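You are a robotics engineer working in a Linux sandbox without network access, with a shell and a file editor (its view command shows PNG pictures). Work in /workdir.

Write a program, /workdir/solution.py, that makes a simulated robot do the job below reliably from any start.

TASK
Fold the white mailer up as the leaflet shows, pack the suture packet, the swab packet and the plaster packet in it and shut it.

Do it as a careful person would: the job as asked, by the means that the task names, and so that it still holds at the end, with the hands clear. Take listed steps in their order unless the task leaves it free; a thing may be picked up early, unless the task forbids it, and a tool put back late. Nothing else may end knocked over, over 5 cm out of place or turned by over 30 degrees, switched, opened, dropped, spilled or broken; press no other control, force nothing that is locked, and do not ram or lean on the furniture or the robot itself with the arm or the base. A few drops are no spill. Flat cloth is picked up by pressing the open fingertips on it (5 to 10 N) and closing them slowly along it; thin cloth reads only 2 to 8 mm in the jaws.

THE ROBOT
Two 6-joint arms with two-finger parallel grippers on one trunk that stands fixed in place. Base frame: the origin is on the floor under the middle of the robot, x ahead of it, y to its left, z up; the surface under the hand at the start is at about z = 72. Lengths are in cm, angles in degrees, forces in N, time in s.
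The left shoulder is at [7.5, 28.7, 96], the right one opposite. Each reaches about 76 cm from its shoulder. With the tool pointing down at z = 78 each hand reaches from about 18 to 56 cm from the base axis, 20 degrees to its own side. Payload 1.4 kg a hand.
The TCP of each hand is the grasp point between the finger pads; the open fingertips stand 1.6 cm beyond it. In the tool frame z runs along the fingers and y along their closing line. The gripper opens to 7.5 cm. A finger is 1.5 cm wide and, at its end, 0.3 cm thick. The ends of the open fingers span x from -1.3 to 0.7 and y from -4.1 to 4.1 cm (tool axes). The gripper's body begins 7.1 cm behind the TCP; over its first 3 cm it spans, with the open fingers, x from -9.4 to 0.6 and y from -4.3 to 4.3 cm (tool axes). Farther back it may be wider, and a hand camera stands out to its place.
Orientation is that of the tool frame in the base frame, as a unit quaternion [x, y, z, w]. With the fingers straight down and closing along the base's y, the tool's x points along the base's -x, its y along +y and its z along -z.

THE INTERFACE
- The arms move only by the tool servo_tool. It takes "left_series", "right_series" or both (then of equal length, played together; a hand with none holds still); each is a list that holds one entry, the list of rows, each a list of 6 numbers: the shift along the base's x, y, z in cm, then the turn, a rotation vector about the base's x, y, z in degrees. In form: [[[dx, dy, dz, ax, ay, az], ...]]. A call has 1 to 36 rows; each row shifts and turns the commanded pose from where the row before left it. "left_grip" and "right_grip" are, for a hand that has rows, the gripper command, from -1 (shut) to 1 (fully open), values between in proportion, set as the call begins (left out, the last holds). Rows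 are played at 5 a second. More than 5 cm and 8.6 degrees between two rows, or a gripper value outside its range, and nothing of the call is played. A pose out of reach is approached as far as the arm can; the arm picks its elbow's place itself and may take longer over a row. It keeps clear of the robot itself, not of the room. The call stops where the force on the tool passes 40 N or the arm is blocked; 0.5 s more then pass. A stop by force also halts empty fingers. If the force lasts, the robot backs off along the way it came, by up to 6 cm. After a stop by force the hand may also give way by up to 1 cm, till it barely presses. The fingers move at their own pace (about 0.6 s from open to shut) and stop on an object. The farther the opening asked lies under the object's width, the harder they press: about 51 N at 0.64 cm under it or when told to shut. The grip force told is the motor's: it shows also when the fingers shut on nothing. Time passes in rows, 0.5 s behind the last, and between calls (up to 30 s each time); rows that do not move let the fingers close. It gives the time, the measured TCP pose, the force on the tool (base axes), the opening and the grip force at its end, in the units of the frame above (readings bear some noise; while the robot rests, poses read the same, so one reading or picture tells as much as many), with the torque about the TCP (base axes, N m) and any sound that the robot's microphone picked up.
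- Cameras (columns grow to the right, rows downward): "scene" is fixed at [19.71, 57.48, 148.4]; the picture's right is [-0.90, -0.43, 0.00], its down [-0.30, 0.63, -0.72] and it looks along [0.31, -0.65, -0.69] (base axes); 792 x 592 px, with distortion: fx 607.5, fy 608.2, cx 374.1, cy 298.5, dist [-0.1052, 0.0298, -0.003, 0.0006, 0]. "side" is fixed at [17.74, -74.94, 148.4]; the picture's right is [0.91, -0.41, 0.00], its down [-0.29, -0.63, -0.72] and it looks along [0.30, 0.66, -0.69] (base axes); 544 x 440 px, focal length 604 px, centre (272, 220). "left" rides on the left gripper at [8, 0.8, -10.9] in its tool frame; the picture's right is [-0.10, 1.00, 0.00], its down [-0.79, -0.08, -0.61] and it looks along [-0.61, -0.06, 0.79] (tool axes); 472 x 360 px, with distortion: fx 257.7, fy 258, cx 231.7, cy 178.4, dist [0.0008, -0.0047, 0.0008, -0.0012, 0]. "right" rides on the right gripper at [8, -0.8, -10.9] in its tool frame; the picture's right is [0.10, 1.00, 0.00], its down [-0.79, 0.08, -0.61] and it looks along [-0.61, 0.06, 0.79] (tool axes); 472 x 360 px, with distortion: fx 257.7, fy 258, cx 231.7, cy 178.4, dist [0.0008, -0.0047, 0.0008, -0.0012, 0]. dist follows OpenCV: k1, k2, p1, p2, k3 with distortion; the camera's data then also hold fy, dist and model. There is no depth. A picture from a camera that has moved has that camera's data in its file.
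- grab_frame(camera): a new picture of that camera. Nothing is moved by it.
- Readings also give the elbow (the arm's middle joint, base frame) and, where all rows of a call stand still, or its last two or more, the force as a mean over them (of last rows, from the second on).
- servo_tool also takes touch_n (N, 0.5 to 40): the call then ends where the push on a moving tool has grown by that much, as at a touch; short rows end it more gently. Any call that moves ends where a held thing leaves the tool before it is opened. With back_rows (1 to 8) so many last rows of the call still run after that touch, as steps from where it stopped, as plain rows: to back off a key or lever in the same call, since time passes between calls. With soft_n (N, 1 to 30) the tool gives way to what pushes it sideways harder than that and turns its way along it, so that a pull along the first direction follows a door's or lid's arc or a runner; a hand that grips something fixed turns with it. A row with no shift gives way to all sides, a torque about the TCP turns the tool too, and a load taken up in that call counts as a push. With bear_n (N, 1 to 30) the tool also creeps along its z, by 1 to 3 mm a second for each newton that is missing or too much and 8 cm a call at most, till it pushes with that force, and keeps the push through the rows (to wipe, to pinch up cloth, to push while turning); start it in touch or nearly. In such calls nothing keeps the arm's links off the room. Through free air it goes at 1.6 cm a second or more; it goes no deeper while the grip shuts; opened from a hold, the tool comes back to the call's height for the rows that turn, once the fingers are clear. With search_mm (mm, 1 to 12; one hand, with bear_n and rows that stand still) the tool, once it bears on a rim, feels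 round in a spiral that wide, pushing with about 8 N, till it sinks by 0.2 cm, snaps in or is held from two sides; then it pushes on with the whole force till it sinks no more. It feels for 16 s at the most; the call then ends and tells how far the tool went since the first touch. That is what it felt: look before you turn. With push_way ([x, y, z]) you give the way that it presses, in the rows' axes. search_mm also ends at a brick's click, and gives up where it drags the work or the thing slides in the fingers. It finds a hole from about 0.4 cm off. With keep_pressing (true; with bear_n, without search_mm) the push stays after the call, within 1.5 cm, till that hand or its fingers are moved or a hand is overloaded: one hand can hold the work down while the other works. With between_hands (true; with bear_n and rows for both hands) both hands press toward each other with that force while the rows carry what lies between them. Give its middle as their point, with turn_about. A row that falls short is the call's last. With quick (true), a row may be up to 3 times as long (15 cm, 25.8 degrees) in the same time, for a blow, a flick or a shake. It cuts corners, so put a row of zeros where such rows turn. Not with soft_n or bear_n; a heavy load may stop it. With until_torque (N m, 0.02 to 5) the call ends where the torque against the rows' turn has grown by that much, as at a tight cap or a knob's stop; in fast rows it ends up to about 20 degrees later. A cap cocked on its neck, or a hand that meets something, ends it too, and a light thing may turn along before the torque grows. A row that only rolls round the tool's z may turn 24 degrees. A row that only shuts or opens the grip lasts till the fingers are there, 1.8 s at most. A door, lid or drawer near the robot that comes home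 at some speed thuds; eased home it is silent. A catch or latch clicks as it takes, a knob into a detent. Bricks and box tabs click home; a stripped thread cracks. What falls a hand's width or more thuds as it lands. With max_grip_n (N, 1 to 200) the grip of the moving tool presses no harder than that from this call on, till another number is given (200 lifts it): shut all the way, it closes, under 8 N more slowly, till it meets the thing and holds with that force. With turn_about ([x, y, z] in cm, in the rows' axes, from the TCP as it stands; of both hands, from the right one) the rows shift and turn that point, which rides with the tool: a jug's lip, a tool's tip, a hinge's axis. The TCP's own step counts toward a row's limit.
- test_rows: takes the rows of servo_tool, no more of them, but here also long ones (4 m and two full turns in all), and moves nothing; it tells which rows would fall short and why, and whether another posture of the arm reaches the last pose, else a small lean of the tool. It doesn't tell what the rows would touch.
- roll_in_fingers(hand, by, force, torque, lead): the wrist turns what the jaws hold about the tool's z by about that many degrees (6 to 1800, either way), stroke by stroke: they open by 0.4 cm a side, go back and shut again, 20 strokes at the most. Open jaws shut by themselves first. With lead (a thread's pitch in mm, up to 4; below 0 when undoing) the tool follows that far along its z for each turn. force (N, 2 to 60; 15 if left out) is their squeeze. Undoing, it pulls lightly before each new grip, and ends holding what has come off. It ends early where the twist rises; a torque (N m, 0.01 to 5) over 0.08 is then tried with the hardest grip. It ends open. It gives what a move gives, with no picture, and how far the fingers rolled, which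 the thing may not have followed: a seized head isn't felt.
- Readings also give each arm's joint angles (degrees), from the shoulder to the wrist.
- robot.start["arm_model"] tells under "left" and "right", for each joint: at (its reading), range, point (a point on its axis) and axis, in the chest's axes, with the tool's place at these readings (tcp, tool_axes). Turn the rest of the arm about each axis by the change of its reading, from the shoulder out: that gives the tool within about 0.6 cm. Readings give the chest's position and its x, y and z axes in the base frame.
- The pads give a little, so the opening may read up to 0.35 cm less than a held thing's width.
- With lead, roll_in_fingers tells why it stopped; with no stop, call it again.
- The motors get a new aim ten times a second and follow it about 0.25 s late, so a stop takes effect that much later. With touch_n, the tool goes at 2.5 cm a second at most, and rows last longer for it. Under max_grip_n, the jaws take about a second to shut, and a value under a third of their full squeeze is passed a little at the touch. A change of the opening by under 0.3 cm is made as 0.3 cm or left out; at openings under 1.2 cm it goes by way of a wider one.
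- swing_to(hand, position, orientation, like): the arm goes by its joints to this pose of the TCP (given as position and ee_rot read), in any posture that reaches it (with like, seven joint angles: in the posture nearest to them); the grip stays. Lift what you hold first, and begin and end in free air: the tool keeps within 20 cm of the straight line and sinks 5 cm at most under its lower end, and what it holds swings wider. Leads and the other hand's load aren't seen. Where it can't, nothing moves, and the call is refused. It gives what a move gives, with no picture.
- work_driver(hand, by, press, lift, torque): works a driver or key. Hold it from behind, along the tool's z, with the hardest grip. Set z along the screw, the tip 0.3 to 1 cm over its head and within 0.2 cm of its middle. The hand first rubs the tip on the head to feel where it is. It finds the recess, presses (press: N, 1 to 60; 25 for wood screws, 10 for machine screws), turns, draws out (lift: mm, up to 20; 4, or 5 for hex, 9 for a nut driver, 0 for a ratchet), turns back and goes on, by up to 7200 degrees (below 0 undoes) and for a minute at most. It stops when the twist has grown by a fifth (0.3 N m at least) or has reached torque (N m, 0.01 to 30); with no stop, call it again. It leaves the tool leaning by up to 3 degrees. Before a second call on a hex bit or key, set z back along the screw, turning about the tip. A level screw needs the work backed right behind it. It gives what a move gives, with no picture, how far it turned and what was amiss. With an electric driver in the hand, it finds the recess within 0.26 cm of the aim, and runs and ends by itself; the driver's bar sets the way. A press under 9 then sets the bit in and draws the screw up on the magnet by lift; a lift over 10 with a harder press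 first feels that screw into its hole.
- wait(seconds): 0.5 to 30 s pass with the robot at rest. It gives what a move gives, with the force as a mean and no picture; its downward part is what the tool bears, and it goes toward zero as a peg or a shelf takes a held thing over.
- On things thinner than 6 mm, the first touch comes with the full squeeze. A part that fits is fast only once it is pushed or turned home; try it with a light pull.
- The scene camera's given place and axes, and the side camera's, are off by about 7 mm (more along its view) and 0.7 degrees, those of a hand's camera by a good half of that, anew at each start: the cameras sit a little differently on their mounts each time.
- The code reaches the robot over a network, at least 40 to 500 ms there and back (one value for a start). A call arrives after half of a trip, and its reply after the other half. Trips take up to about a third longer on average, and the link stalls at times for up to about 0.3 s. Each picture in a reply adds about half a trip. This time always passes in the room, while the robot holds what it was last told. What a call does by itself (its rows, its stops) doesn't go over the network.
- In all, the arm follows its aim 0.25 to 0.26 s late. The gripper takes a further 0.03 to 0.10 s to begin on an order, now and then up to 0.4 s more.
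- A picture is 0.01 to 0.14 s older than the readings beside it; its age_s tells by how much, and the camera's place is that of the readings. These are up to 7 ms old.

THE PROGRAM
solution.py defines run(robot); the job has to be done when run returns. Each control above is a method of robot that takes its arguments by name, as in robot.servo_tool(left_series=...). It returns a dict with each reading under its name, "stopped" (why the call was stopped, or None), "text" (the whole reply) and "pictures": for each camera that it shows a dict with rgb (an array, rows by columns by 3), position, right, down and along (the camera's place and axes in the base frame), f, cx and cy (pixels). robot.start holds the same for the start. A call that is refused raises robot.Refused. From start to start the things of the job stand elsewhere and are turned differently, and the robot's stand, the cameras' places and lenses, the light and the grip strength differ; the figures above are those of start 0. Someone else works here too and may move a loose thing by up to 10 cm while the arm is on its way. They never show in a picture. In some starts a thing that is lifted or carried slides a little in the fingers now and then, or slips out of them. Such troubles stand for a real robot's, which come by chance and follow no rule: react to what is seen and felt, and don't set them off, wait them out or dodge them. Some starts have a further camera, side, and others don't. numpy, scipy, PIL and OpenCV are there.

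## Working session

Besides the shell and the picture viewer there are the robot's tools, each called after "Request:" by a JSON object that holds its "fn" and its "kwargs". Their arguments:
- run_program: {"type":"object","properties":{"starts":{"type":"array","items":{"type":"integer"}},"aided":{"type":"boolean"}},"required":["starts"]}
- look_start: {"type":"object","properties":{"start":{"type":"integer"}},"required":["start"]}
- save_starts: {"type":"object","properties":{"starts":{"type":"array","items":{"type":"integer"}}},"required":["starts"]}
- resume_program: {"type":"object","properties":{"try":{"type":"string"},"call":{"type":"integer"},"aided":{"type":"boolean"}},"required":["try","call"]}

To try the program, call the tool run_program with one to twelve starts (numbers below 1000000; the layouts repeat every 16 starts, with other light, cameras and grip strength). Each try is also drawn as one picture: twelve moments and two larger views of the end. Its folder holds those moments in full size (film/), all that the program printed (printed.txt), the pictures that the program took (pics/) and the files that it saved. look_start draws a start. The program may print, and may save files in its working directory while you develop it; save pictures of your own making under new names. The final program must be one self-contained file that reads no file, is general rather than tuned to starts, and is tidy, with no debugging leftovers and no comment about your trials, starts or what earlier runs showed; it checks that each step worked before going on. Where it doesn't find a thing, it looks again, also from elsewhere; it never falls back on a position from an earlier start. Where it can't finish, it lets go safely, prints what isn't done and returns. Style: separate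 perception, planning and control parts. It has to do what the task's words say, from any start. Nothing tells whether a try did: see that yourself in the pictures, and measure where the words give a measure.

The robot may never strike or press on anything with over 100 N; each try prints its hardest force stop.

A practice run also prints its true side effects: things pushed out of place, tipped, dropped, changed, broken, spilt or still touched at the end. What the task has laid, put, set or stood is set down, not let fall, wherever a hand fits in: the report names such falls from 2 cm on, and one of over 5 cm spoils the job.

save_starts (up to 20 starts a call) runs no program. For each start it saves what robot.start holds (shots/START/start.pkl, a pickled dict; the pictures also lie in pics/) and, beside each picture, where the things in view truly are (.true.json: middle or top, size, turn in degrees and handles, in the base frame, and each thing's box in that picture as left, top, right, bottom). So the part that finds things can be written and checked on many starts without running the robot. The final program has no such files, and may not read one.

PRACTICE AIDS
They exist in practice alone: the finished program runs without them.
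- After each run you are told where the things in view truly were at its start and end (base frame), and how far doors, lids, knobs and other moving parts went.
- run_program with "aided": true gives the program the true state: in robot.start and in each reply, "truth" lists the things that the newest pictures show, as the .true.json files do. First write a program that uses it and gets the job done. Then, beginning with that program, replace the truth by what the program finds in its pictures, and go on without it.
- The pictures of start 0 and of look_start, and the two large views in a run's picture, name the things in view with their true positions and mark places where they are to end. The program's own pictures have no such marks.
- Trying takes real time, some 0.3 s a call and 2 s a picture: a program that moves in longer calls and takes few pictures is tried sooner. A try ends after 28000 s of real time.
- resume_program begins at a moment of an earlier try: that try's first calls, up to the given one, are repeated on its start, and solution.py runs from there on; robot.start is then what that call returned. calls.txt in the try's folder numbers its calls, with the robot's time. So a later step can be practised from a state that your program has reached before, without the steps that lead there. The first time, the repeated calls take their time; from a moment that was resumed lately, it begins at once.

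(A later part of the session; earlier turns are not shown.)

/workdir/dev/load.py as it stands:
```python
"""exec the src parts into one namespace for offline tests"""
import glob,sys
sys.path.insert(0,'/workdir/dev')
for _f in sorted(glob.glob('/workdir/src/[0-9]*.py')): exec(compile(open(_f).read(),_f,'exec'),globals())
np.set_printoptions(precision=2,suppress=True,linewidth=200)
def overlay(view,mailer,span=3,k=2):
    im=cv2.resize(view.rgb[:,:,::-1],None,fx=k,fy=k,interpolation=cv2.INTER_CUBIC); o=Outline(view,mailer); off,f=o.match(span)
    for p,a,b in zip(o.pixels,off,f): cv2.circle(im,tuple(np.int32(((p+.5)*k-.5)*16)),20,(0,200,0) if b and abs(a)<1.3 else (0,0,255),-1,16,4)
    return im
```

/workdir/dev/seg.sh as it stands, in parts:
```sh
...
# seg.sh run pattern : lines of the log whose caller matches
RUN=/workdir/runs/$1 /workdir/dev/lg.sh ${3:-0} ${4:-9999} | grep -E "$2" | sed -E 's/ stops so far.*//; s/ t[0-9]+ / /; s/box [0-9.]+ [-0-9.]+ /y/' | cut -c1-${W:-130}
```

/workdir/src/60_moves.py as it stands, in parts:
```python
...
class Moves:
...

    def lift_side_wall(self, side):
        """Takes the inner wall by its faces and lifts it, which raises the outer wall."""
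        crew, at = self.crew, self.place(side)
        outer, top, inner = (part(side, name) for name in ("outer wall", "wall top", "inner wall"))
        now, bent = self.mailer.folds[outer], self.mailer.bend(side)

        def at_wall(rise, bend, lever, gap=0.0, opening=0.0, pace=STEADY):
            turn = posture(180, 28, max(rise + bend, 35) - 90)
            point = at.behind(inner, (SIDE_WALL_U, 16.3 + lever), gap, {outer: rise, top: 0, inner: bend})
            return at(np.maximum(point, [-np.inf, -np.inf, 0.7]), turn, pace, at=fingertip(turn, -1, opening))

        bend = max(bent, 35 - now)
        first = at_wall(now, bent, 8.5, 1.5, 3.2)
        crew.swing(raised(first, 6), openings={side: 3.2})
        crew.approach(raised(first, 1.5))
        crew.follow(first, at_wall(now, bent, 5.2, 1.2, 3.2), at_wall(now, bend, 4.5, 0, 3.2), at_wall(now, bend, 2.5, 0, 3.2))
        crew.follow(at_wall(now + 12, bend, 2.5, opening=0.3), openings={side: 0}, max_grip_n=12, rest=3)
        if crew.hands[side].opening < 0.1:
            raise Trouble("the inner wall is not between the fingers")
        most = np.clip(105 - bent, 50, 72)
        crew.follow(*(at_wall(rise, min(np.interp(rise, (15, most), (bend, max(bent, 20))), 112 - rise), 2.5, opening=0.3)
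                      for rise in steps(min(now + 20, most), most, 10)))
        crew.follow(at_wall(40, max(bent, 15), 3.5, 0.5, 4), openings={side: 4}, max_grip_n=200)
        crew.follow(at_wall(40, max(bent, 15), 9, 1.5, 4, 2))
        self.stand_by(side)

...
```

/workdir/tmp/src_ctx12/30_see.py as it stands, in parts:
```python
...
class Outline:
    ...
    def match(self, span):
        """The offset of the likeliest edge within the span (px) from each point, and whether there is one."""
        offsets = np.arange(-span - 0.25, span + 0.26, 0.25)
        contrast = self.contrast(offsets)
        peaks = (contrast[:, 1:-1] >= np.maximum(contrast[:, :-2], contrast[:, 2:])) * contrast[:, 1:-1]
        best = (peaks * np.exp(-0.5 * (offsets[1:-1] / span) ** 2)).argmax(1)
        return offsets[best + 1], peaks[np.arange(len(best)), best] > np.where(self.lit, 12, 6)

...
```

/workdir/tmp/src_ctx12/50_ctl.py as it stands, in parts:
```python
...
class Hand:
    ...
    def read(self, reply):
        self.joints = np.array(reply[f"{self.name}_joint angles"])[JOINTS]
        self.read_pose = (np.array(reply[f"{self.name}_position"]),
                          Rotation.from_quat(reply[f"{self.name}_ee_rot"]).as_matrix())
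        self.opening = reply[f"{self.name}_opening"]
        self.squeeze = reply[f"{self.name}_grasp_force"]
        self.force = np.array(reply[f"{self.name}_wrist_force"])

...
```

```bash
cd /workdir && for s in 16 25 28 17 18 24 27 29 30; do echo == $s; grep -h 'roll_side_wall\|seat_side' runs/050_start$s/log.txt | sed -E 's/ stops so far.*//; s/box [0-9.]+ [-0-9.]+ /y/; s/follow<//; s/_side_wall//g; s/<lock//' | cut -c1-130 | head -14; done 2>/dev/null | head -120
```

```text
== 16
281 t730 swing<roll y-0 |  | r [-3.7 24.4  6.4] F[ 1  0 -2] op3.2
283 t736 roll y-0 | Lbe=81 Rfe=90 Rbe=90 Rout=90 Rtop=14 Rin=42 | r [-1.8  9.5  5.5] F[ 3 -5 -4] op3.2
284 t738 roll y-0 | Rtop=22 Rin=99 | r [-1.7  9.5  3.9] F[  3   0 -14] op3.3 g6
285 t740 roll y-0 | Rout=87 Rtop=81 Rin=56 | r [-2.4  9.5  3.1] F[  5  -5 -29] op3.5 g15
286 t744 roll y-0 | Rtop=69 Rin=73 | r [-1.6  9.7  3. ] F[0 1 1] op3.2
287 t746 seat y-0 | Rtop=73 Rin=84 | r [-1.   7.8  1.9] F[ 2 -1 -1] op3.2
288 t747 seat y-0 | Rout=89 Rtop=77 Rin=93 | r [-1.1  8.5  1.6] F[-1  3  0] op1.9 g2
289 t749 seat y-0 | Rtop=72 Rin=108 | r [-1.2  8.9  1.5] F[-3  3  3] op0.9 g38
290 t750 grip<seat y-0 |  | r [-1.2  8.9  1.5] F[-2  3  2] op0.9 g38
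291 t752 seat y-0 | Rtop=80 Rin=100 | r [-1.   8.9  0.9] F[ 1  0 -4] op0.9 g10 stopped:stopped in row 7 (right hand): the force on
315 t821 swing<roll y-2 |  | l [-4.2 24.3  6.5] F[ 1  0 -2] op3.2
317 t828 roll y-2 | Lfe=90 Lbe=90 Lout=90 Ltop=13 Lin=40 | l [-2.3  9.6  5.3] F[ 4 -7 -4] op3.2
318 t830 roll y-2 | Ltop=19 Lin=101 | l [-2.2  9.7  3.5] F[  2  -1 -13] op3.2 g4
319 t832 roll y-2 | Lout=86 Ltop=77 Lin=57 | l [-2.8  9.6  2.6] F[  1  -2 -26] op3.4 g13
== 25
304 t771 swing<roll y1 |  | r [-3.5 24.3  6.8] F[-2  0 -2] op3.2
306 t777 roll y1 | Rfe=90 Rbe=90 Rout=90 Rtop=12 Rin=39 | r [-1.5  9.8  5.6] F[ 2 -4 -3] op3.2
307 t778 roll y1 | Rtop=23 Rin=99 | r [-1.4  9.8  3.7] F[  3   0 -12] op3.3 g4
308 t780 roll y1 | Lfe=79 Rout=86 Rtop=78 Rin=56 | r [-2.1  9.7  2.9] F[  0   0 -24] op3.4 g11
309 t784 roll y1 | Rtop=66 Rin=74 | r [-1.3  9.9  3.1] F[0 0 1] op3.2
310 t786 seat y1 | Rtop=72 Rin=85 | r [-0.7  8.1  2. ] F[ 2 -2 -2] op3.2
311 t787 seat y1 | Rout=89 Rtop=76 Rin=92 | r [-0.9  8.7  1.7] F[-2  3  0] op2.0
312 t789 seat y1 | Rtop=70 Rin=110 | r [-0.9  9.2  1.7] F[-3  2  2] op0.8 g38
313 t790 grip<seat y1 |  | r [-0.9  9.3  1.6] F[-3  2  2] op0.9 g13
314 t793 seat y1 | Lbe=77 Rtop=80 Rin=100 | r [-1.4  9.5  0.3] F[ -2   2 -16] op0.9 g9 heard:click, click
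315 t795 seat y0 T2 |  | r [-1.1  9.   1. ] F[-1  1  4] op0.9 g9
316 t796 seat y0 | Lbe=75 | r [-1.   8.7  2.9] F[-2 -1  2] op3.5
317 t797 seat y0 |  | r [-1.   8.7  3. ] F[ 1 -2  1] op5.5
318 t799 seat y0 |  | r [-0.8  8.5  3.2] F[ 1 -2  1] op7.5
== 28
305 t772 swing<roll y0 |  | r [-3.9 24.2  6.7] F[ 0  0 -2] op3.1
307 t779 roll y0 | Lbe=81 Rfe=90 Rbe=90 Rout=90 Rtop=21 Rin=37 | r [-1.8  9.5  5.5] F[ 3 -6 -5] op3.2
308 t780 roll y0 | Rout=87 Rtop=89 | r [-1.9  9.5  3.7] F[  1   0 -13] op3.2 g5
309 t782 roll y0 | Rtop=98 Rin=28 | r [-2.7  9.   3.1] F[  0  -3 -28] op3.4 g12
310 t786 roll y0 | Rin=41 | r [-1.5  9.6  3.2] F[ 0 -1 -1] op3.2
311 t788 seat y0 | Rout=89 Rin=59 | r [-0.7  7.8  2. ] F[ 2 -3 -4] op3.2
312 t790 seat y0 | Rtop=83 Rin=83 | r [-0.8  8.4  1.9] F[-1  1 -3] op2.2 g16
313 t791 seat y0 | Rtop=71 Rin=109 | r [-0.8  9.   2. ] F[-4  4  0] op0.8 g41
314 t792 grip<seat y0 |  | r [-0.8  8.9  2. ] F[-3  3  2] op0.9 g13
315 t794 seat y-1 | Rtop=82 Rin=98 | r [-1.3  8.8  0.6] F[ -2   3 -20] op0.9 g10 heard:click, click
316 t796 seat y-1 |  | r [-1.   8.9  1.2] F[-2  2  4] op0.9 g10
317 t798 seat y-1 | Lbe=78 | r [-1.4  8.6  2.6] F[ 1 -1  2] op3.5
318 t799 seat y-1 |  | r [-1.5  8.5  2.6] F[ 1 -3  2] op5.5
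319 t800 seat y-1 |  | r [-1.4  8.5  2.7] F[ 0 -1  1] op7.5
== 17
289 t788 swing<roll y-0 |  | r [-3.5 24.3  6.6] F[-1  0 -2] op3.2
291 t794 roll y1 | Rfe=90 Rbe=90 Rout=90 Rtop=14 Rin=39 | r [-1.8  9.7  5.5] F[ 3 -6 -4] op3.2
292 t796 roll y1 | Rtop=24 Rin=98 | r [-1.8  9.6  3.9] F[  3  -2 -14] op3.3 g5
293 t798 roll y1 | Rout=87 Rtop=79 Rin=58 | r [-2.5  9.4  3. ] F[  1  -2 -26] op3.4 g14
294 t802 roll y1 | Rtop=70 Rin=75 | r [-1.6  9.6  2.9] F[ 0 -1  1] op3.2
295 t804 seat y1 | Rtop=72 Rin=86 | r [-1.1  7.9  1.7] F[ 3 -3 -2] op3.2
296 t806 seat y1 | Rout=89 Rtop=77 Rin=93 | r [-1.1  8.5  1.6] F[-3  3  1] op2.0
297 t808 seat y1 | Rtop=70 Rin=110 | r [-1.3  9.   1.4] F[-3  4 -1] op0.9 g38
298 t809 grip<seat y1 |  | r [-1.3  9.   1.4] F[-3  3  0] op0.9 g38
299 t811 seat y-0 |  | r [-1.4  9.1  1.1] F[ -1   1 -23] op0.9 g38
300 t813 seat y-0 |  | r [-1.1  9.   1.4] F[-1  3  0] op0.9 g38
301 t814 grip<seat y-0 |  | r [-1.1  9.   1.4] F[-1  2  0] op0.9 g38
302 t816 seat y-0 |  | r [-1.5  9.1  0.9] F[ -1   2 -24] op0.9 g38
303 t818 seat y-0 |  | r [-1.2  9.   1.4] F[-1  2  0] op0.9 g38
== 18
262 t712 swing<roll y-1 |  | r [-3.9 24.4  6.6] F[ 0  0 -2] op3.2
264 t719 roll y-1 | Rfe=90 Rbe=90 Rout=90 Rtop=14 Rin=41 | r [-1.8  9.6  5.4] F[ 5 -6 -6] op3.2 g2
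265 t721 roll y-1 | Rtop=25 Rin=96 | r [-1.6  9.6  3.7] F[  2   0 -14] op3.2 g6
266 t723 roll y0 | Rout=87 Rtop=82 Rin=56 | r [-2.4  9.5  2.8] F[  4  -4 -28] op3.4 g15
267 t727 roll y-1 | Rtop=69 Rin=72 | r [-1.4  9.8  3.1] F[1 0 1] op3.2
268 t730 seat y-1 | Rtop=74 Rin=84 | r [-0.9  8.   1.7] F[ 2 -3 -2] op3.2
269 t731 seat y-1 | Rout=89 Rtop=76 Rin=94 | r [-0.9  8.6  1.6] F[-2  3  0] op1.8 g1
270 t732 seat y-1 | Rtop=70 Rin=111 | r [-0.9  9.1  1.6] F[-3  3  2] op0.8 g42
271 t734 grip<seat y-1 |  | r [-0.9  9.1  1.6] F[-3  3  2] op0.8 g43
272 t736 seat y-1 |  | r [-1.3  9.4  1.2] F[  0   2 -25] op0.8 g42
273 t738 seat y-1 |  | r [-0.9  9.   1.6] F[-2  2  3] op0.8 g42
274 t739 grip<seat y-1 |  | r [-0.9  9.   1.7] F[-2  3  2] op0.8 g42
275 t741 seat y-1 |  | r [-1.3  9.5  1. ] F[  0   1 -26] op0.8 g42
276 t743 seat y-1 |  | r [-0.9  9.   1.6] F[-2  1  2] op0.8 g43
== 24
317 t817 swing<roll y1 |  | r [-3.8 24.4  6.1] F[-1 -1 -1] op3.2
319 t824 roll y1 | back=86 Rfe=90 Rbe=90 Rout=90 Rtop=14 Rin=40 | r [-1.7  9.5  5.5] F[ 3 -5 -5] op3.2 g1
320 t826 roll y1 | Rtop=28 Rin=93 | r [-1.5  9.4  3.9] F[  1   0 -13] op3.3 g5
321 t828 roll y1 | Rout=87 Rtop=83 Rin=53 | r [-2.3  9.4  3. ] F[  2  -3 -28] op3.5 g15
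322 t831 roll y1 | Rtop=71 Rin=72 | r [-1.4  9.6  3. ] F[-1 -1  0] op3.2
323 t834 seat y1 | Rtop=76 Rin=82 | r [-0.9  7.9  1.7] F[ 1 -2 -2] op3.2
324 t835 seat y1 | Rout=89 Rin=92 | r [-0.9  8.4  1.5] F[-4  3  0] op2.0 g3
325 t836 seat y1 | Rtop=72 Rin=108 | r [-1.1  9.   1.4] F[-4  3  3] op0.8 g44
326 t837 grip<seat y1 |  | r [-1.1  9.   1.4] F[-2  2  2] op0.9 g13
327 t839 seat y1 | Rtop=77 Rin=103 | r [-1.3  9.1  0.6] F[ -1   2 -20] op0.9 g10
328 t841 seat y0 |  | r [-1.   8.9  1.1] F[-2  2  4] op0.9 g9
329 t842 grip<seat y0 |  | r [-1.   8.9  1.1] F[-2  2  4] op0.9 g10
330 t844 seat y-1 | Lbe=82 | r [-1.3  9.1  0.5] F[  1   0 -24] op0.9 g10
331 t846 seat y-1 |  | r [-1.1  8.9  0.9] F[-1  1  4] op0.9 g9
== 27
274 t740 swing<roll y-3 |  | r [-3.7 24.3  6.8] F[ 0  0 -2] op3.2
276 t747 roll y-3 | Rfe=90 Rbe=90 Rout=90 Rtop=13 Rin=40 | r [-1.5  9.6  5.5] F[ 3 -8 -5] op3.2
277 t748 roll y-3 | Rtop=24 Rin=97 | r [-1.4  9.6  3.7] F[  2   0 -12] op3.3 g6
278 t750 roll y-3 | Rout=86 Rtop=78 Rin=53 | r [-2.2  9.5  2.9] F[  0  -2 -26] op3.4 g12
279 t754 roll y-3 | Rtop=68 Rin=74 | r [-1.4  9.8  3. ] F[ 0 -1  2] op3.2
280 t757 seat y-3 | Rout=88 Rtop=73 Rin=85 | r [-0.8  8.   1.9] F[ 2 -3 -2] op3.2
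281 t758 seat y-3 | Rtop=78 Rin=92 | r [-0.9  8.7  1.6] F[-3  3  0] op2.0
282 t760 seat y-3 | Rtop=71 Rin=109 | r [-0.9  9.2  1.5] F[-3  2  1] op0.8 g44
283 t761 grip<seat y-3 |  | r [-1.   9.1  1.5] F[-3  3  2] op0.9 g13
284 t763 seat y-4 | Rtop=77 Rin=103 | r [-1.3  9.3  0.5] F[  0   1 -19] op0.9 g9
285 t765 seat y-4 T2 |  | r [-1.1  8.9  1.3] F[-3  4  4] op0.9 g10
286 t766 grip<seat y-4 T2 |  | r [-1.2  9.   1.2] F[-4  3  5] op0.9 g11
287 t769 seat y-6 | Lfe=78 Lbe=76 | r [-1.4  9.3  0.3] F[  1  -1 -24] op0.9 g11
288 t770 seat y-6 |  | r [-1.   9.1  0.7] F[0 0 3] op0.9 g11
== 29
293 t755 swing<roll y2 |  | r [-4.  24.2  6.4] F[ 0 -1 -2] op3.2
295 t761 roll y2 | Rfe=90 Rbe=90 Rout=90 Rtop=16 Rin=42 | r [-1.7  9.7  5.4] F[ 4 -7 -5] op3.2
296 t762 roll y2 | Rtop=38 Rin=84 | r [-1.6  9.8  3.9] F[  1   0 -13] op3.3 g6
297 t764 roll y2 | Lfe=84 Rout=87 Rtop=84 Rin=50 | r [-2.3  9.5  3.1] F[  0   1 -25] op3.4 g12
298 t768 roll y2 | Rtop=79 Rin=63 | r [-1.5  9.8  3. ] F[-1  0  2] op3.2
299 t770 seat y2 | Rtop=86 Rin=72 | r [-1.   8.1  1.9] F[ 1 -3 -3] op3.2
300 t771 seat y2 | Rout=90 Rtop=80 Rin=88 | r [-1.   8.7  1.8] F[-2  3 -2] op2.0 g8
301 t773 seat y2 | Rtop=72 Rin=109 | r [-1.1  9.3  1.8] F[-2  2  2] op0.9 g41
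302 t774 grip<seat y2 |  | r [-1.1  9.2  1.8] F[-3  2  2] op0.9 g42
303 t776 seat y2 |  | r [-1.6  9.5  1.3] F[  0  -1 -27] op0.8 g42
304 t778 seat y2 |  | r [-1.1  9.2  1.8] F[0 1 1] op0.8 g41
305 t779 grip<seat y2 |  | r [-1.1  9.2  1.8] F[-1  0  2] op0.8 g42
306 t781 seat y2 |  | r [-1.5  9.6  1.3] F[  1  -1 -30] op0.8 g41
307 t783 seat y2 |  | r [-1.   9.2  1.8] F[2 2 1] op0.8 g41
```

```bash
cd /workdir && ls runs | tail -5; grep -v '_spy\|look<\|stand_by\|back_off' runs/052*/log.txt | sed -E 's/ stops so far.*//; s/box [0-9.]+ [-0-9.]+ /y/; s/follow<//; s/_side_wall//g' | cut -c1-135 | head -75
```

```text
050_start28
050_start29
050_start30
051_start18
052_start18
218 MARK locking a side wall
219 t596 swing<come_over_ears y0 | front=68 back=59 Lfe=78 Lbe=76 Lin=14 Rfe=80 Rbe=79 Rin=13 | l [-2.1 14.  10.8] F[ 0  0 -1] op7.5
220 t598 swing<come_over_ears y0 |  | l [-2.  14.  10.7] F[ 0  1 -1] op7.5
221 t600 approach y0 |  | l [0.8 9.7 8. ] F[ 3 -2 -2] op7.5
222 t602 press_ears y0 | front=74 back=53 | l [1.3 9.7 6.3] F[  1  -1 -10] op7.5
223 t604 draw y0 | front=77 back=58 | l [1.5 9.6 6.2] F[ -1  -3 -16] op5.7
224 t605 draw y0 | back=79 | l [0.3 9.5 5.9] F[  1  -2 -18] op3.5
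225 t607 draw y0 | back=93 Lbe=78 | l [-0.3  9.5  5.3] F[  3  -3 -17] op2.0
226 SEEN 1v 1.5s 0.78/307 d -0.08 0.12 0.2  
227 t611 lift_off_ears y1 | front=74 back=77 Lbe=76 | l [-0.4  9.7  8.7] F[-1 -1  2] op1.7
228 SEEN 1v 1.5s 0.90/336 d -0.08 0.01 -0.4  
229 t615 approach y1 |  | l [-0.4  9.7  7.5] F[-1  0 -1] op7.4
230 t617 press_ears y1 |  | l [-0.6  9.7  6.4] F[  1   0 -12] op7.4
231 t618 draw y1 | front=80 | l [-0.5  9.6  6.4] F[  4  -2 -18] op6.5
232 t619 draw y1 | front=88 back=82 | l [-0.4  9.5  6.2] F[  4  -3 -17] op5.2
233 t620 draw y1 | front=92 back=86 | l [-0.3  9.5  6. ] F[  2  -3 -18] op4.1
234 SEEN 1v 1.8s 0.71/385 d -0.01 -0.04 -0.6  
235 t624 draw y1 | front=90 back=89 | l [-0.6  9.4  5.9] F[  4  -4 -16] op4.1
236 SEEN 1v 1.9s 0.79/394 d 0.00 0.13 -0.8  
237 t631 swing<lift y1 | Lbe=78 | r [-1.5 24.   7.9] F[ 1  0 -2] op3.2
238 t633 approach y1 |  | r [-1.5 24.7  2.3] F[ 2  1 -2] op3.2
239 t636 lift y1 | Lfe=80 Rout=5 Rtop=3 Rin=24 | r [-2.3 18.2  1.5] F[-1 -3 -2] op3.2
240 t639 lift y1 | Rout=12 Rtop=6 Rin=30 | r [-2.  17.9  3.4] F[-1 -1  0] op0.2 g49
241 t642 lift y1 | Lbe=82 Rfe=83 Rbe=87 Rout=68 Rtop=4 Rin=22 | r [-1.8 11.8  9.2] F[ 3 -3  0] op0.3 g15
242 t646 lift y1 | front=78 Rfe=80 Rout=34 | r [-2.2 17.3  6.8] F[ 0  1 -1] op4.0
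243 t647 lift y1 | Rtop=1 | r [-1.6 21.2 11.2] F[1 1 3] op4.0
245 SEEN 1v 4.2s 0.71/316 d 0.12 -0.13 -0.4 front78+5  
246 t660 swing<roll y1 |  | r [-3.8 24.3  6.6] F[-1  0 -1] op3.2
247 t662 approach y1 | Rout=30 | r [-1.5 19.2  6.1] F[ 3 -1 -3] op3.2
248 t666 roll y1 | Rfe=90 Rbe=90 Rout=90 Rtop=13 Rin=40 | r [-1.7  9.7  5.4] F[ 4 -6 -4] op3.2
249 t668 press_ridge y1 | Rtop=29 Rin=92 | r [-1.5  9.7  3.7] F[  2   0 -13] op3.3 g5
250 t670 press_ridge y1 | Rout=87 Rtop=68 Rin=65 | r [-2.1  9.7  3. ] F[  3   1 -26] op3.4 g13
251 t673 press_ridge y1 | Rtop=60 Rin=79 | r [-1.4  9.7  3.2] F[ 1 -1  0] op3.2
252 t676 seat y1 | Rin=92 | r [-0.8  8.   2.5] F[ 3 -2 -2] op3.2
253 t678 stroke y1 | Rin=108 | r [-0.8  8.6  2.5] F[ 1  0 -1] op1.9 g4 stopped:stopped in row 2 (right hand): the held thing left the t
254 t679 stroke y1 |  | l [-0.6  9.1  6. ] F[  1  -2 -15] op4.2
255 t680 stroke y1 | Rout=90 | r [-0.8  8.6  2.5] F[-2  2  3] op1.9 g3
256 t683 stroke y1 | Lfe=78 Rtop=58 Rin=120 | r [-0.8  9.   2.4] F[-2  1  0] op1.0 g8
257 t685 stroke y1 |  | r [-1.4  9.2  0.4] F[ -2   2 -18] op0.9 g7
258 t687 stroke y1 |  | r [-1.1  9.   0.6] F[-1  1  2] op0.9 g8
259 t689 stroke y1 | Rtop=52 Rin=114 | r [-1.2  8.5  2.3] F[0 0 0] op2.0
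260 t691 stroke y1 | Rtop=58 Rin=121 | r [-1.3  9.   2.2] F[-1  3  0] op0.8 g26
261 t694 stroke y1 | Rtop=60 | r [-1.7  9.3  1.6] F[  3   1 -30] op0.8 g26
262 t696 stroke y1 | Rin=119 | r [-1.3  9.   2.1] F[ 3  2 -8] op0.8 g26
263 t697 seat y1 | Rtop=52 Rin=104 | r [-1.2  8.3  2.6] F[ 0 -1  3] op3.2
264 t701 seat y1 | Rfe=87 Rout=80 Rtop=38 Rin=78 | r [-1.8 10.3  4. ] F[-1  0 -2] op3.2 g1
265 t703 press_ridge y1 | Rfe=96 Rout=86 Rtop=30 Rin=92 | r [-1.8  9.7  3.6] F[  3  -4 -15] op3.3 g8
266 t705 press_ridge y1 | Rtop=35 Rin=89 | r [-2.5  9.5  3.1] F[  4  -4 -30] op3.4 g15
267 t708 press_ridge y1 | Rfe=89 Rtop=49 Rin=94 | r [-1.5  9.7  2.9] F[0 0 1] op3.2
268 t711 seat y1 | Rout=89 Rin=104 | r [-1.   7.9  2.4] F[ 2 -3 -1] op3.2
269 t713 stroke y1 | Rtop=52 Rin=116 | r [-1.2  8.6  2.5] F[-4  3  1] op1.8
270 t715 stroke y1 | Rtop=58 Rin=121 | r [-1.2  9.   2.4] F[-3  3 -1] op0.8 g19
271 t717 stroke y1 |  | r [-1.6  9.4  1.4] F[  4   0 -26] op0.9 g21
272 t719 stroke y1 | Rtop=60 Rin=119 | r [-1.1  9.   1.9] F[ 3 -1 -6] op0.9 g19
273 t721 stroke y1 | Rtop=53 Rin=114 | r [-1.2  8.5  2.3] F[-1  0  3] op2.0
274 t723 stroke y1 | Rtop=58 Rin=121 | r [-1.2  9.   2.3] F[-1  3  0] op0.8 g26
275 t725 stroke y1 |  | r [-1.6  9.3  1.7] F[  3   1 -28] op0.8 g25
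276 t727 stroke y1 | Rtop=60 Rin=119 | r [-1.2  9.   2.2] F[  3  -1 -10] op0.8 g26
277 t728 seat y1 | Rtop=51 Rin=102 | r [-1.2  8.   2.7] F[ 1 -1  2] op3.2
278 t733 seat y1 | Rout=80 Rtop=38 Rin=79 | r [-1.8 10.3  3.9] F[-1  0 -2] op3.2 g1
279 t734 press_ridge y1 | Rfe=95 Rout=85 Rtop=30 Rin=91 | r [-1.8  9.8  3.6] F[  3  -3 -14] op3.3 g7
280 t736 press_ridge y1 | Rtop=33 | r [-2.5  9.7  3.1] F[  2  -1 -28] op3.4 g13
281 t740 press_ridge y1 | Rfe=89 Rout=88 Rtop=48 Rin=94 | r [-1.6  9.6  2.9] F[1 0 2] op3.2
282 t743 seat y1 | Rin=105 | r [-1.   8.   2.4] F[ 3 -1 -2] op3.2
283 t744 stroke y0 | Rout=90 Rtop=52 Rin=117 | r [-1.   8.7  2.4] F[-3  3  2] op1.8
284 t746 stroke y0 | Rtop=58 Rin=121 | r [-1.1  9.1  2.4] F[-2  3  0] op0.9 g15
285 t749 stroke y0 |  | r [-1.4  9.2  0.5] F[ -1   2 -16] op0.9 g12
286 t751 stroke y0 |  | r [-1.2  9.   0.6] F[0 1 3] op0.9 g12
287 t752 stroke y0 | Rtop=53 Rin=114 | r [-1.4  8.5  2.1] F[0 0 3] op2.0
288 t754 stroke y0 | Rtop=58 Rin=121 | r [-1.5  9.   2.1] F[-3  4  0] op0.8 g33
289 t757 stroke y0 |  | r [-1.8  9.4  1.3] F[  3   1 -28] op0.8 g33
290 t759 stroke y0 |  | r [-1.3  9.   2. ] F[ 5  0 -8] op0.8 g34
291 t760 seat y0 | Rtop=50 Rin=102 | r [-1.1  8.3  3. ] F[0 0 2] op3.6
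292 t761 seat y0 | Rout=88 Rtop=47 Rin=96 | r [-1.2  8.3  3. ] F[ 1 -1  1] op5.5
293 t763 seat y0 | Rtop=45 Rin=91 | r [-1.2  8.3  3.1] F[ 1 -2  0] op7.5
```

```bash
cd /workdir && for s in 24 27; do echo == $s; grep -h 'roll_side_wall\|seat_side' runs/050_start$s/log.txt | sed -E 's/ stops so far.*//; s/box [0-9.]+ [-0-9.]+ /y/; s/follow<//; s/_side_wall//g; s/<lock//' | cut -c1-130 | sed -n '19,34p'; done
```

```text
== 24
354 t918 swing<roll y-1 |  | l [-3.9 24.3  6.8] F[ 0 -1 -2] op3.2
356 t924 roll y-1 | Lfe=90 Lbe=90 Lout=90 Ltop=12 Lin=39 | l [-1.7  9.8  5.4] F[ 3 -5 -5] op3.2
357 t926 roll y-1 | Lout=84 Ltop=59 Lin=68 | l [-1.6 10.1  3.3] F[  2   0 -11] op3.3 g4
358 t928 roll y-1 | Ltop=66 Lin=61 | l [-2.3  9.7  2.8] F[  3   0 -29] op3.4 g16
359 t930 roll y-1 | Lin=67 | l [-1.4 10.1  3.2] F[ 1 -2 -1] op3.1 g2 stopped:stopped in row 8 (left hand): the held thing left the
360 t931 roll y-1 |  | r [-1.4  3.8  0.5] F[  3  -5 -25] op0.0
361 t933 roll y-1 | Lout=90 Lin=70 | l [-1.4  9.7  3.2] F[ 1 -1  0] op3.1 g1
362 t936 seat y-1 | Ltop=79 Lin=77 | l [-0.7  8.1  2. ] F[ 2 -2 -3] op3.1
363 t937 seat y-1 | Lin=90 | l [-1.   8.7  1.6] F[-2  2  0] op1.9 g5
364 t939 seat y-1 | Ltop=69 Lin=111 | l [-1.   9.2  1.6] F[-5  2  3] op0.8 g43
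365 t940 grip<seat y-1 |  | l [-1.   9.2  1.6] F[-4  3  3] op0.9 g12
366 t942 seat y-1 | Ltop=75 Lin=105 | l [-1.7  9.4  0.3] F[ -2   2 -17] op0.9 g10
367 t944 seat y-1 |  | l [-1.4  9.2  0.6] F[-4  3  8] op0.9 g10
368 t945 grip<seat y-1 |  | l [-1.4  9.2  0.6] F[-3  4  9] op0.9 g10
369 t947 seat y0 |  | l [-1.7  9.4  0.2] F[ -1   2 -22] op0.9 g10
370 t949 seat y0 |  | l [-1.4  9.2  0.5] F[-3  2  8] op0.9 g10
== 27
321 t880 swing<roll y-0 |  | l [-3.7 24.2  6.4] F[-2  0 -2] op3.2
323 t887 roll y-0 | Lfe=94 Lbe=94 Lout=91 Ltop=12 Lin=38 | l [-1.6  9.5  5.5] F[ 3 -5 -5] op3.2
324 t889 roll y-0 | Lfe=90 Lbe=90 Ltop=22 Lin=100 | l [-1.6  9.6  3.7] F[  2   1 -12] op3.3 g5
325 t891 roll y-0 | Lout=87 Ltop=71 Lin=65 | l [-2.4  9.3  2.8] F[  0   1 -26] op3.5 g13
326 t894 roll y-0 | Ltop=61 Lin=80 | l [-1.6  9.7  3. ] F[ 0 -1  0] op3.2
327 t897 seat y-0 | Ltop=66 Lin=91 | l [-0.9  7.9  1.9] F[ 3 -3 -2] op3.2
328 t898 seat y-0 | Lout=89 Ltop=70 Lin=100 | l [-1.   8.5  1.6] F[-3  2  0] op2.0
329 t900 seat y-0 | Ltop=68 Lin=112 | l [-0.9  9.   1.5] F[-2  1  0] op0.8 g43
330 t901 grip<seat y-0 |  | l [-0.9  9.   1.5] F[-4  2  0] op0.9 g14
331 t904 seat y-0 | Ltop=71 Lin=109 | l [-1.5  9.1  0.2] F[ -3   2 -17] op0.9 g10
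332 t906 seat y-0 |  | l [-1.2  8.9  0.6] F[-3  3  8] op0.9 g9
333 t907 grip<seat y-0 |  | l [-1.3  8.9  0.6] F[-3  3  9] op0.9 g10
334 t909 seat y-0 |  | l [-1.7  8.9  0.2] F[ -2   3 -20] op0.9 g10
335 t911 seat y-0 | Ltop=69 Lin=111 | l [-1.3  8.8  0.5] F[-4  3  9] op0.9 g9
336 t913 seat y-0 | Ltop=57 Lin=94 | l [-1.4  8.1  2.9] F[1 1 2] op3.5
337 t914 seat y-0 | Lout=87 Ltop=54 Lin=88 | l [-1.5  8.1  2.9] F[1 0 1] op5.5
```

```bash
cd /workdir && cat > tmp/walls.py <<'E'
import re,sys,glob
for d in sorted(glob.glob(f'runs/{sys.argv[1]}_*')):
    st={}; out=[]
    for l in open(d+'/log.txt'):
        for k,v in re.findall(r'(\w+)=(-?\d+)',l.split('|')[1] if '|' in l else ''): st[k]=int(v)
        m=re.match(r'(\d+) t\d+ (\S+)',l)
        if m and re.search('roll_side|seat_side|ridge|stroke',m[2]):
            h='L' if '| l [' in l else 'R'
            F=re.search(r'F\[([^\]]+)\]',l)
            if F and int(F[1].split()[-1])<-15: out.append(f"{m[1]}{h} w{st.get('front')}/{st.get('back')} t{st.get(h+'top')}"+('C'*l.count('click')))
    print(d[-7:],' ; '.join(out[:9]))
E
python3 tmp/walls.py 050; grep -h 'hold_ears\|draw\|square' runs/050_start{24,27,16}/log.txt | sed -E 's/ stops so far.*//; s/box [0-9.]+ [-0-9.]+ /y/; s/follow<//' | cut -c1-120 | head -30
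```

```text
start16 285R w88/89 t81 ; 319L w88/89 t77 ; 325L w88/89 t80CC
start17 293R w86/88 t79 ; 299R w86/88 t70 ; 302R w86/88 t70 ; 352R w87/88 t70 ; 360R w87/88 t80 ; 363R w87/88 t80 ; 391L w83/84 t78 ; 397L w83/84 t69 ; 400L w83/84 t69
start18 266R w87/88 t82 ; 272R w87/88 t70 ; 275R w87/88 t70 ; 302R w87/87 t57 ; 303R w87/87 t60 ; 311R w87/87 t69 ; 314R w87/87 t69
start20 
start21 
start22 
start24 321R w88/86 t83 ; 327R w88/86 t77 ; 330R w88/86 t77 ; 358L w82/85 t66 ; 360R w82/85 t77 ; 366L w82/85 t75 ; 369L w82/85 t75
start25 308R w87/87 t78 ; 314R w87/87 t80CC ; 342L w87/87 t77 ; 348L w87/87 t81CC
start27 278R w87/88 t78 ; 284R w87/88 t77 ; 287R w87/88 t77 ; 325L w83/82 t71 ; 331L w83/82 t71 ; 334L w83/82 t71 ; 352L w83/82 t57 ; 354R w83/82 t77 ; 360L w83/82 t70
start28 309R w87/87 t98 ; 315R w87/87 t82CC ; 343L w87/87 t84 ; 349L w87/87 t81CC
start29 297R w87/87 t84 ; 303R w87/87 t72 ; 306R w87/87 t72 ; 334L w85/82 t78 ; 340L w85/82 t68 ; 343L w85/82 t68 ; 360L w85/82 t62 ; 379L w82/82 t60 ; 381R w82/82 t74
start30 354R w82/89 t80 ; 360R w82/89 t75 ; 363R w82/89 t75 ; 391L w82/84 t75 ; 397L w82/84 t70 ; 400L w82/84 t70 ; 417L w82/84 t65 ; 418L w82/84 t69 ; 420R w82/84 t75
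264 t682 swing<hold_ears y1 |  | l [-2.3 14.1 10.7] F[ 0  0 -2] op7.5
265 t683 swing<hold_ears y1 |  | l [-2.2 14.  10.7] F[ 1  1 -1] op7.5
267 t687 hold_ears y1 | front=74 | l [1.2 9.8 6.1] F[ 2 -1 -6] op7.5
268 t688 draw y1 |  | l [1.5 9.7 5.9] F[  0  -2 -11] op6.0
269 t690 draw y1 | back=68 lid=-1 | l [1.2 9.6 5.9] F[  1  -3 -13] op4.2
270 t691 draw y1 | front=72 back=92 Lbe=84 | l [-0.6  9.4  5.2] F[  3  -2 -12] op2.5
272 t696 draw y1 | Lfe=75 Lbe=79 | l [-0.5  9.7  4.8] F[-2 -1 -8] op2.3
274 t700 draw y1 | front=61 | l [-0.4  9.8  4.5] F[ -1  -2 -10] op2.5
276 t704 draw y4 | front=54 Lfe=70 Lbe=76 | l [-0.2 10.   4.3] F[  0  -4 -13] op2.8
281 TROUBLE the walls don't come square
296 t766 swing<hold_ears y0 |  | l [-2.7 14.1 11.3] F[ 0  1 -1] op7.5
297 t767 swing<hold_ears y0 |  | l [-2.2 13.9 10.8] F[ 0  1 -1] op7.5
299 t771 hold_ears y0 |  | l [-0.5 10.   6.2] F[ 2 -1 -7] op7.5
300 t773 draw y0 | back=78 Lbe=80 | l [-0.5  9.8  6.1] F[  5  -2 -13] op5.9
301 t774 draw y0 | front=70 back=84 | l [-0.7  9.7  5.7] F[  4  -5 -13] op4.5
302 t775 draw y0 | front=80 back=88 Lfe=73 Lbe=84 | l [-0.4  9.6  5.4] F[  0  -5 -15] op2.7
304 t779 draw y0 | front=86 | l [-0.1  9.6  5.1] F[-2 -3 -9] op2.0
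306 t782 draw y0 |  | l [0.  9.6 5.1] F[-1 -3 -9] op2.0
230 t627 swing<hold_ears y-3 |  | l [-2.3 14.1 10.8] F[ 0  0 -1] op7.5
231 t628 swing<hold_ears y-3 |  | l [-2.2 14.  10.8] F[-1  0 -2] op7.5
233 t632 hold_ears y-3 |  | l [0.1 9.9 6.3] F[ 5 -2 -7] op7.5
234 t634 draw y-2 | back=62 | l [0.3 9.7 6.1] F[  0  -3 -13] op6.2
235 t635 draw y-2 | front=70 back=74 lid=-1 | l [0.  9.7 5.8] F[  0  -2 -12] op4.1
236 t637 draw y-2 | back=90 | l [-0.7  9.7  5. ] F[  5  -3 -13] op2.3
238 t641 draw y-2 | front=73 | l [-0.5  9.8  4.8] F[-2 -2 -7] op1.9
240 t646 draw y-2 | front=64 back=93 | l [-0.6  9.9  4.3] F[-2 -2 -7] op1.6
242 t652 draw y-2 | front=50 Lfe=82 | l [-0.5  9.8  4. ] F[ -3  -3 -11] op1.8
248 TROUBLE the walls don't come square
253 t689 swing<hold_ears y-3 |  | l [-1.9 14.  12. ] F[ 0  0 -2] op7.5
254 t690 swing<hold_ears y-3 |  | l [-1.8 14.  12. ] F[-1  0 -2] op7.5
```

```bash
cd /workdir && grep -H 'click' runs/04[2-9]*/log.txt runs/05*/log.txt | sed -E 's/ stops so far.*//; s/box [0-9.]+ [-0-9.]+ /y/; s/follow<//; s/runs\///; s/\/log.txt//; s/_side_wall//g; s/stopped in row//' | cut -c1-170; echo; sed -n '/^348 /,/^366 /p' runs/050_start17/log.txt | sed -E 's/ stops so far.*//; s/box [0-9.]+ [-0-9.]+ /y/; s/follow<//; s/_side_wall//g' | cut -c1-130
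```

```text
043_start3:237 t614 side_wall y-1 | Rtop=82 Rin=99 | r [-1.4  9.5  0.5] F[ -1   0 -22] op0.9 g9 heard:click, click
044_start3:243 t632 side_wall y1 | Rtop=82 Rin=99 | r [-1.2  9.5  0.6] F[ -2   1 -18] op0.9 g11 heard:click, click
044_start3:285 t723 side_wall y0 | front=89 Ltop=83 Lin=98 | l [-1.4  9.1  0.4] F[ -3   1 -18] op0.9 g10 heard:click, click
050_start16:291 t752 seat y-0 | Rtop=80 Rin=100 | r [-1.   8.9  0.9] F[ 1  0 -4] op0.9 g10 stopped: 7 (right hand): the force on the tool passed its limit at 40 N (the re
050_start16:325 t844 seat y-2 | Ltop=80 Lin=100 | l [-1.8  9.3  0.2] F[ -4   3 -17] op0.9 g9 heard:click, click
050_start25:314 t793 seat y1 | Lbe=77 Rtop=80 Rin=100 | r [-1.4  9.5  0.3] F[ -2   2 -16] op0.9 g9 heard:click, click
050_start25:348 t888 seat y-1 | Ltop=81 Lin=99 | l [-1.4  8.9  0.2] F[ -4   1 -18] op0.9 g10 heard:click, click
050_start28:315 t794 seat y-1 | Rtop=82 Rin=98 | r [-1.3  8.8  0.6] F[ -2   3 -20] op0.9 g10 heard:click, click
050_start28:349 t888 seat y-2 | Ltop=81 Lin=100 | l [-1.2  9.4  0.6] F[  0   0 -22] op0.9 g10 heard:click, click

348 t944 swing<roll y-0 |  | r [-3.3 18.   8.1] F[ 0  0 -2] op3.2
349 t945 approach y-0 | Rfe=83 Rbe=85 | r [-1.2 15.1  4.8] F[ 2 -2 -3] op3.2
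350 t948 roll y-0 | Rfe=90 Rbe=90 Rout=90 | r [-1.8  9.5  5.1] F[ 0 -4 -1] op3.2
351 t950 roll y-0 | Rout=84 Rtop=63 | r [-2.   9.8  3.5] F[  4  -3 -15] op3.4 g8
352 t952 roll y-0 | Rtop=70 Rin=58 | r [-2.7  9.5  3.1] F[  4  -4 -34] op3.4 g15
353 t956 roll y-0 | Rout=87 Rtop=64 Rin=82 | r [-1.6  9.6  2.8] F[ 0  0 -1] op3.2 stopped:stopped in row 11 (right hand): the held
354 t957 roll y-0 |  | l [0.7 9.7 5.2] F[-3  0 -7] op2.7
355 t958 roll y-0 | Rin=85 | r [-1.7  9.6  2.8] F[ 0 -1  2] op3.2
356 t961 seat y-0 | Rin=94 | r [-0.9  7.8  1.9] F[ 2 -3 -2] op3.2
357 t962 seat y-0 | Rout=89 Rtop=68 Rin=102 | r [-1.   8.6  1.5] F[-2  4  0] op2.0
358 t964 seat y-0 | Rin=111 | r [-1.   9.   1.5] F[-2  3  0] op0.9 g38
359 t965 grip<seat y-0 |  | r [-1.   9.   1.5] F[-3  3 -1] op0.9 g39
360 t968 seat y-0 | Rtop=80 Rin=101 | r [-1.4  9.1  0.6] F[ -1   2 -20] op0.9 g10
361 t970 seat y-0 | Lbe=77 | r [-1.1  9.   1.1] F[-2  3  5] op0.9 g10
362 t972 grip<seat y-0 |  | r [-1.1  8.9  1.1] F[-1  3  4] op0.9 g9
363 t974 seat y-1 | Lbe=74 | r [-1.4  9.1  0.5] F[ -1   1 -23] op0.9 g10
364 t976 seat y-1 |  | r [-1.1  9.   0.9] F[-1  1  3] op0.9 g10
365 t977 seat y-1 | Rtop=77 | r [-0.8  8.6  2.7] F[0 0 3] op3.5
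366 t979 seat y-1 |  | r [-0.7  8.4  2.9] F[ 1 -2  1] op5.5
```

```bash
cd /workdir && grep -n 'click' runs/050_start{24,27,29,30,17,18}/log.txt | head; sed -n '/^352 /,/^372 /p' runs/050_start24/log.txt | sed -E 's/ stops so far.*//; s/box [0-9.]+ [-0-9.]+ /y/; s/follow<//; s/_side_wall//g' | cut -c1-100 | head -3;  grep 'Rtop' runs/050_start{24,27,29,30}/log.txt | sed -E 's/ stops so far.*//; s/box [0-9.]+ [-0-9.]+ /y/; s/follow<//; s/_side_wall//g; s/runs.050_start//; s/.log.txt//' | awk -F: '{split($2,a," "); if (a[1]>326) print}' | cut -c1-130 | head -30; grep -n 'heard' runs/050_start16/log.txt | cut -c1-400 | head -3
```

```text
352 t909 swing<stand_by y-1 |  | l [-3.  20.9 17.8] F[ 4 -1  1] op7.5
353 t0 look<survey y-1 | 
353 SEEN 1v 3.9s 0.73/252 d 0.09 0.50 0.6 front82+8 back85+5  
24:327 t839 seat y1 | Rtop=77 Rin=103 | r [-1.3  9.1  0.6] F[ -1   2 -20] op0.9 g10
30:343 t830 lift y-1 | Lfe=84 Rout=3 Rtop=3 Rin=25 | r [-2.2 18.3  1.4] F[-1 -1 -2] op3.2
30:344 t832 lift y0 | Rout=9 Rtop=6 Rin=31 | r [-2.2 17.9  3.3] F[-2  1  0] op0.2 g32
30:346 t839 lift y0 | front=82 Rout=30 Rtop=2 Rin=22 | r [-2.2 17.4  6.7] F[-1  1 -2] op4.0
30:352 t860 roll y0 | Rfe=90 Rbe=90 Rout=90 Rtop=16 Rin=42 | r [-2.   9.6  5.4] F[ 5 -7 -5] op3.2
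30:353 t862 roll y0 | Rtop=29 Rin=92 | r [-2.   9.5  3.8] F[  4  -2 -14] op3.3 g5
30:354 t863 roll y0 | Rout=88 Rtop=80 Rin=60 | r [-2.6  9.5  2.9] F[  3  -4 -30] op3.5 g14
30:355 t867 roll y0 | Rtop=71 Rin=72 | r [-1.6  9.7  3.1] F[ 0 -1  1] op3.2
30:356 t870 seat y0 | Rtop=76 Rin=82 | r [-1.   7.9  1.8] F[ 3 -3 -3] op3.2
30:358 t872 seat y0 | Rtop=69 Rin=112 | r [-1.   9.   1.7] F[-3  2 -1] op0.8 g43
30:360 t876 seat y-1 | Rtop=75 Rin=105 | r [-1.3  9.2  0.6] F[ -3   2 -19] op0.9 g10
337:291 t752 follow<seat_side_wall box 42.3 -0.8 -0 | Rtop=80 Rin=100 | r [-1.   8.9  0.9] F[ 1  0 -4] op0.9 g10 stopped:stopped in row 7 (right hand): the force on the tool passed its limit at 40 N (the readings are from after the stop); the commanded pose is now the measured one heard:click, click stops so far:1, the hardest at 40 N
375:325 t844 follow<seat_side_wall box 42.2 -0.7 -2 | Ltop=80 Lin=100 | l [-1.8  9.3  0.2] F[ -4   3 -17] op0.9 g9 heard:click, click stops so far:1, the hardest at 40 N
```

```bash
cd /workdir && cat > tmp/jumps.py <<'E'
import re,sys,glob
import numpy as np
for d in sorted(glob.glob(f'runs/{sys.argv[1]}_*')):
    last=None; out=[]
    try: L=open(d+'/log.txt').read().split('\n')
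    except: continue
    for l in L:
        m=re.match(r'(\d+) t(\d+) (\S+) box ([\d.]+) (-?[\d.]+) (-?\d+)',l)
        if m:
            p=np.array([float(m[4]),float(m[5]),float(m[6])])
            if last is not None and (np.hypot(*(p-last)[:2])>1.0 or abs((p[2]-last[2]+180)%360-180)>4) and 'slide' not in m[3] and 'drag' not in m[3]: out.append(f'{m[1]}t{m[2]} {m[3]} {np.round(p-last,1)}')
            last=p
    print(d[-7:],' ; '.join(out[:8]))
E
python3 tmp/jumps.py 050; python3 tmp/jumps.py 049; grep -il 'moved\|someone' runs/0[45]*/*.txt | head; ls runs/050_start16
```

```text
start16 118t263 follow<pinch_fold [ 0.7 -0.6 -5. ]
start17 
start18 
start20 195t549 follow<back_off [-3.5  0.3 -2. ]
start21 
start22 
start24 
start25 127t268 follow<pinch_fold [ 0.7 -0.6 -5. ] ; 266t668 follow<let_go_of_ears [ 1.  -0.2 -2. ] ; 459t1175 follow<bend_tuck_flap [-1.   0.2  0. ] ; 463t1185 swing<let_go_of_lid [  1.3   1.6 -10. ]
start27 
start28 417t1037 grip<hold_lid [-1.8 -0.1  1. ]
start29 257t658 follow<let_go_of_ears [ 1.  -0.2 -2. ]
start30 188t362 follow<pinch_fold [-0.5  1.  -1. ] ; 190t365 follow<back_off [-1.9  4.1 -1. ] ; 191t367 follow<back_off [ 0.7 -1.   1. ]
_start1 368t869 follow<roll_side_wall [ 0.1  1.6 -1. ] ; 372t876 follow<seat_side_wall [-0.1  1.2  0. ] ; 375t879 follow<seat_side_wall [ 0.   1.1 -1. ] ; 376t881 follow<seat_side_wall [0.  1.2 1. ] ; 385t902 follow<let_go_of_ears [-2.1 -1.1 -4. ]
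start11 
start14 
_start4 52t117 swing<look_from [-1.4 -0.6 -1. ]
calls.txt
ck_0.pkl
ck_107.pkl
ck_130.pkl
ck_151.pkl
ck_162.pkl
ck_189.pkl
ck_219.pkl
ck_239.pkl
ck_261.pkl
ck_302.pkl
ck_335.pkl
ck_355.pkl
ck_373.pkl
ck_391.pkl
ck_408.pkl
ck_426.pkl
ck_468.pkl
ck_54.pkl
ck_65.pkl
ck_79.pkl
ck_93.pkl
film
film.png
log.txt
pics
printed.txt
solution.py
views.pkl
```

```bash
cd /workdir && cat tmp/r3.py; cat tmp/ed1.py; cat build.py
```

```text
"kinematic dry run of the whole flow on the layouts; perception replaced by the truth"
import sys; sys.path.insert(0,'/workdir/dev')
from kinbot import *
from top import *
import load
ideal()
def dry(n,whole=False,T=None):
    T=T or truth(n); m=T['white mailer']; M=Mailer(*m['centre'][:2],wrapped(m['yaw']+90)); bot=KinBot(n); job=Job(bot); crew=job.crew
    W={p.name:replace(p,x=T[p.name]['centre'][0],y=T[p.name]['centre'][1],yaw=wrapped(T[p.name]['yaw'],180)) for p in PACKETS}; W0=dict(W); log=[]
    st=start(n); fixed=[View(st['pictures'][c]) for c in crew.fixed_cameras]
    for v in fixed: aim_roughly(v,M,3.2); fit_edges([v],M,(8,5,3,3),camera=(1,1))
    crew.look=lambda c:None
    def bearings():
        bot.label='cal'; crew.swing(*map(parked,SIDES))
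        for side in SIDES: job.look_from(*calibration_looks(M,side),parked(side))
        job.mailer=M; job.look_over_table(); job.bare=bare_table(fixed,M); edge=[30.5,26.5,26.5,26,21,21,30.5,23,21,30.5,25,35.7,30,26,20.5,28.5][n%16]; job.bare&=MAP_X>edge+1; job.station=np.array([np.clip(edge+6.4,36,43),0,0])
    def over():
        for side in SIDES: job.look_from(*table_looks(side))
        job.packets={k:W[k] for k in job.packets}
    def survey(*s): job.mailer=refolded(job.mailer.with_folds(job.stirred),{}); job.stirred={}
    job.get_bearings=bearings; job.look_over_table=over; job.survey=survey; job.check_hold=lambda *a:0
    load.find_packet=lambda v,p:(W[p.name],.1); load.shows_inside=lambda *a:True
    def wrap(name,after=None):
        f=getattr(job,name)
        def g(*a):
            bot.label=name; r=f(*a)
            if after: after(r,*a)
            return r
        setattr(job,name,g)
    def raked(r,side,p): W[p.name]=r; log.append('rake '+p.name[:3])
    def aside(r,name,_): W[name]=job.packets[name]; log.append(f'{name[:3]}->{W[name].x:.0f},{W[name].y:.0f}')
    wrap('rake',raked); wrap('move_aside',aside); wrap('drag',lambda r,s,sh:log.append(f'drag{s}')); wrap('pack'); wrap('slide',lambda r,w,a:log.append(f'slide{w[0].side}>{a.yaw:.0f}')); wrap('pinch_fold',lambda r,p,now:log.append(f'pin{p.side},{p.crease[1]},{p.camera},{p.pitch[1]}') if p.crease[0]<0 and now<5 else 0)
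    wrap('reach_for',lambda r,name:log.append(f'p{r[1]}'))
    for k in 'crease_inner_wall raise_front_wall raise_back_wall fold_ears lock_side_wall fold_wing fold_tuck_flap lower_lid press_lid_home'.split(): wrap(k)
    ch=job.crew.grip
    def grip(side,op,*a,**k): bot.hold[SIDE_NAME[side]]=.3; return ch(side,op,*a,**k)
    crew.grip=grip; bot.hold=dict(left=.3,right=.3)
    try:
        if whole: job.do()
        else:
            bearings(); job.stand_by(*SIDES); job.achieve('lay',job.is_in_place,job.put_in_place,tries=12); job.station[0]=max(41,job.station[0]); job.mailer=Mailer(job.station[0],0,0,{k:0 if k in(LID,TUCK) or 'wing' in k else 90 for k in CREASES})
            for k in list(job.packets): job.pack(k)
    except (Trouble,GiveUp) as e: log.append(f'FAIL {e}')
    # clearance of the standing box while fetching packets
    B={k:v for k,v in zip(PANELS,job.mailer.corners()) if k in('lid','left lid wing','right lid wing','tuck flap')}; near=(9,)
    if not whole:
      for _,l,q,g in bot.trace[::2]:
        if l in('pack','reach_for') and _>n_drag(bot):
            for h in q: near=min(near,geo.nearest({k:v for k,v in geo.arm_parts(geo.KIN[h],h,q[h],g[h]).items() if k!='upper'},B,3)[:3],key=lambda x:x[0])
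    print(n,f't{bot.t:.0f} x{job.station[0]:.0f}',*log,{k:float(v) for k,v in bot.guard.items() if v<2},'box',np.round(near[0],1),near[1:],flush=True)
    im=from_above(fixed[0],fixed[0].rgb)[0][...,::-1].copy(); im[job.bare]=im[job.bare]*[.7,1,.7]; nd=needed_room(M,np.array([36,0,0])); im[nd]=im[nd]*[.8,.8,1]
    im[cells_under([p.corners() for p in W.values()])]=255,0,0
    return cv2.resize(im[:19:-1,::-1],None,fx=1.5,fy=1.5)
def n_drag(bot): return max([t[0] for t in bot.trace if t[1]=='slide']+[0])+3
if __name__=='__main__':
    ims=[dry(int(n),'w' in sys.argv) for n in sys.argv[1:] if n!='w']
    while len(ims)%4: ims.append(ims[0]*0)
    cv2.imwrite(f'/workdir/tmp/m{int(sys.argv[1])//8}.png',np.vstack([np.hstack(ims[i:i+4]) for i in range(0,len(ims),4)]))
import re
def sub(f,a,b,n=1):
    s=open(f).read(); assert s.count(a)>=1,(f,a); assert n==0 or s.count(a)==n,(f,a,s.count(a)); open(f,'w').write(s.replace(a,b))
def between(f,a,b,new):
    s=open(f).read(); i=s.index(a); j=s.index(b,i) if b else len(s); open(f,'w').write(s[:i]+new+s[j:])
"""python3 build.py [experiment.py]: solution.py from src/ (with the dev hooks and an experiment if given)."""
import glob,sys
s=''.join(open(f).read().rstrip('\n')+'\n\n\n' for f in sorted(glob.glob('/workdir/src/[0-9]*.py'))).rstrip('\n')+'\n'
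if len(sys.argv)>1: s+=open('/workdir/dev/hooks.py').read()+'\n'+open(sys.argv[1]).read()
open('/workdir/solution.py','w').write(s)
```

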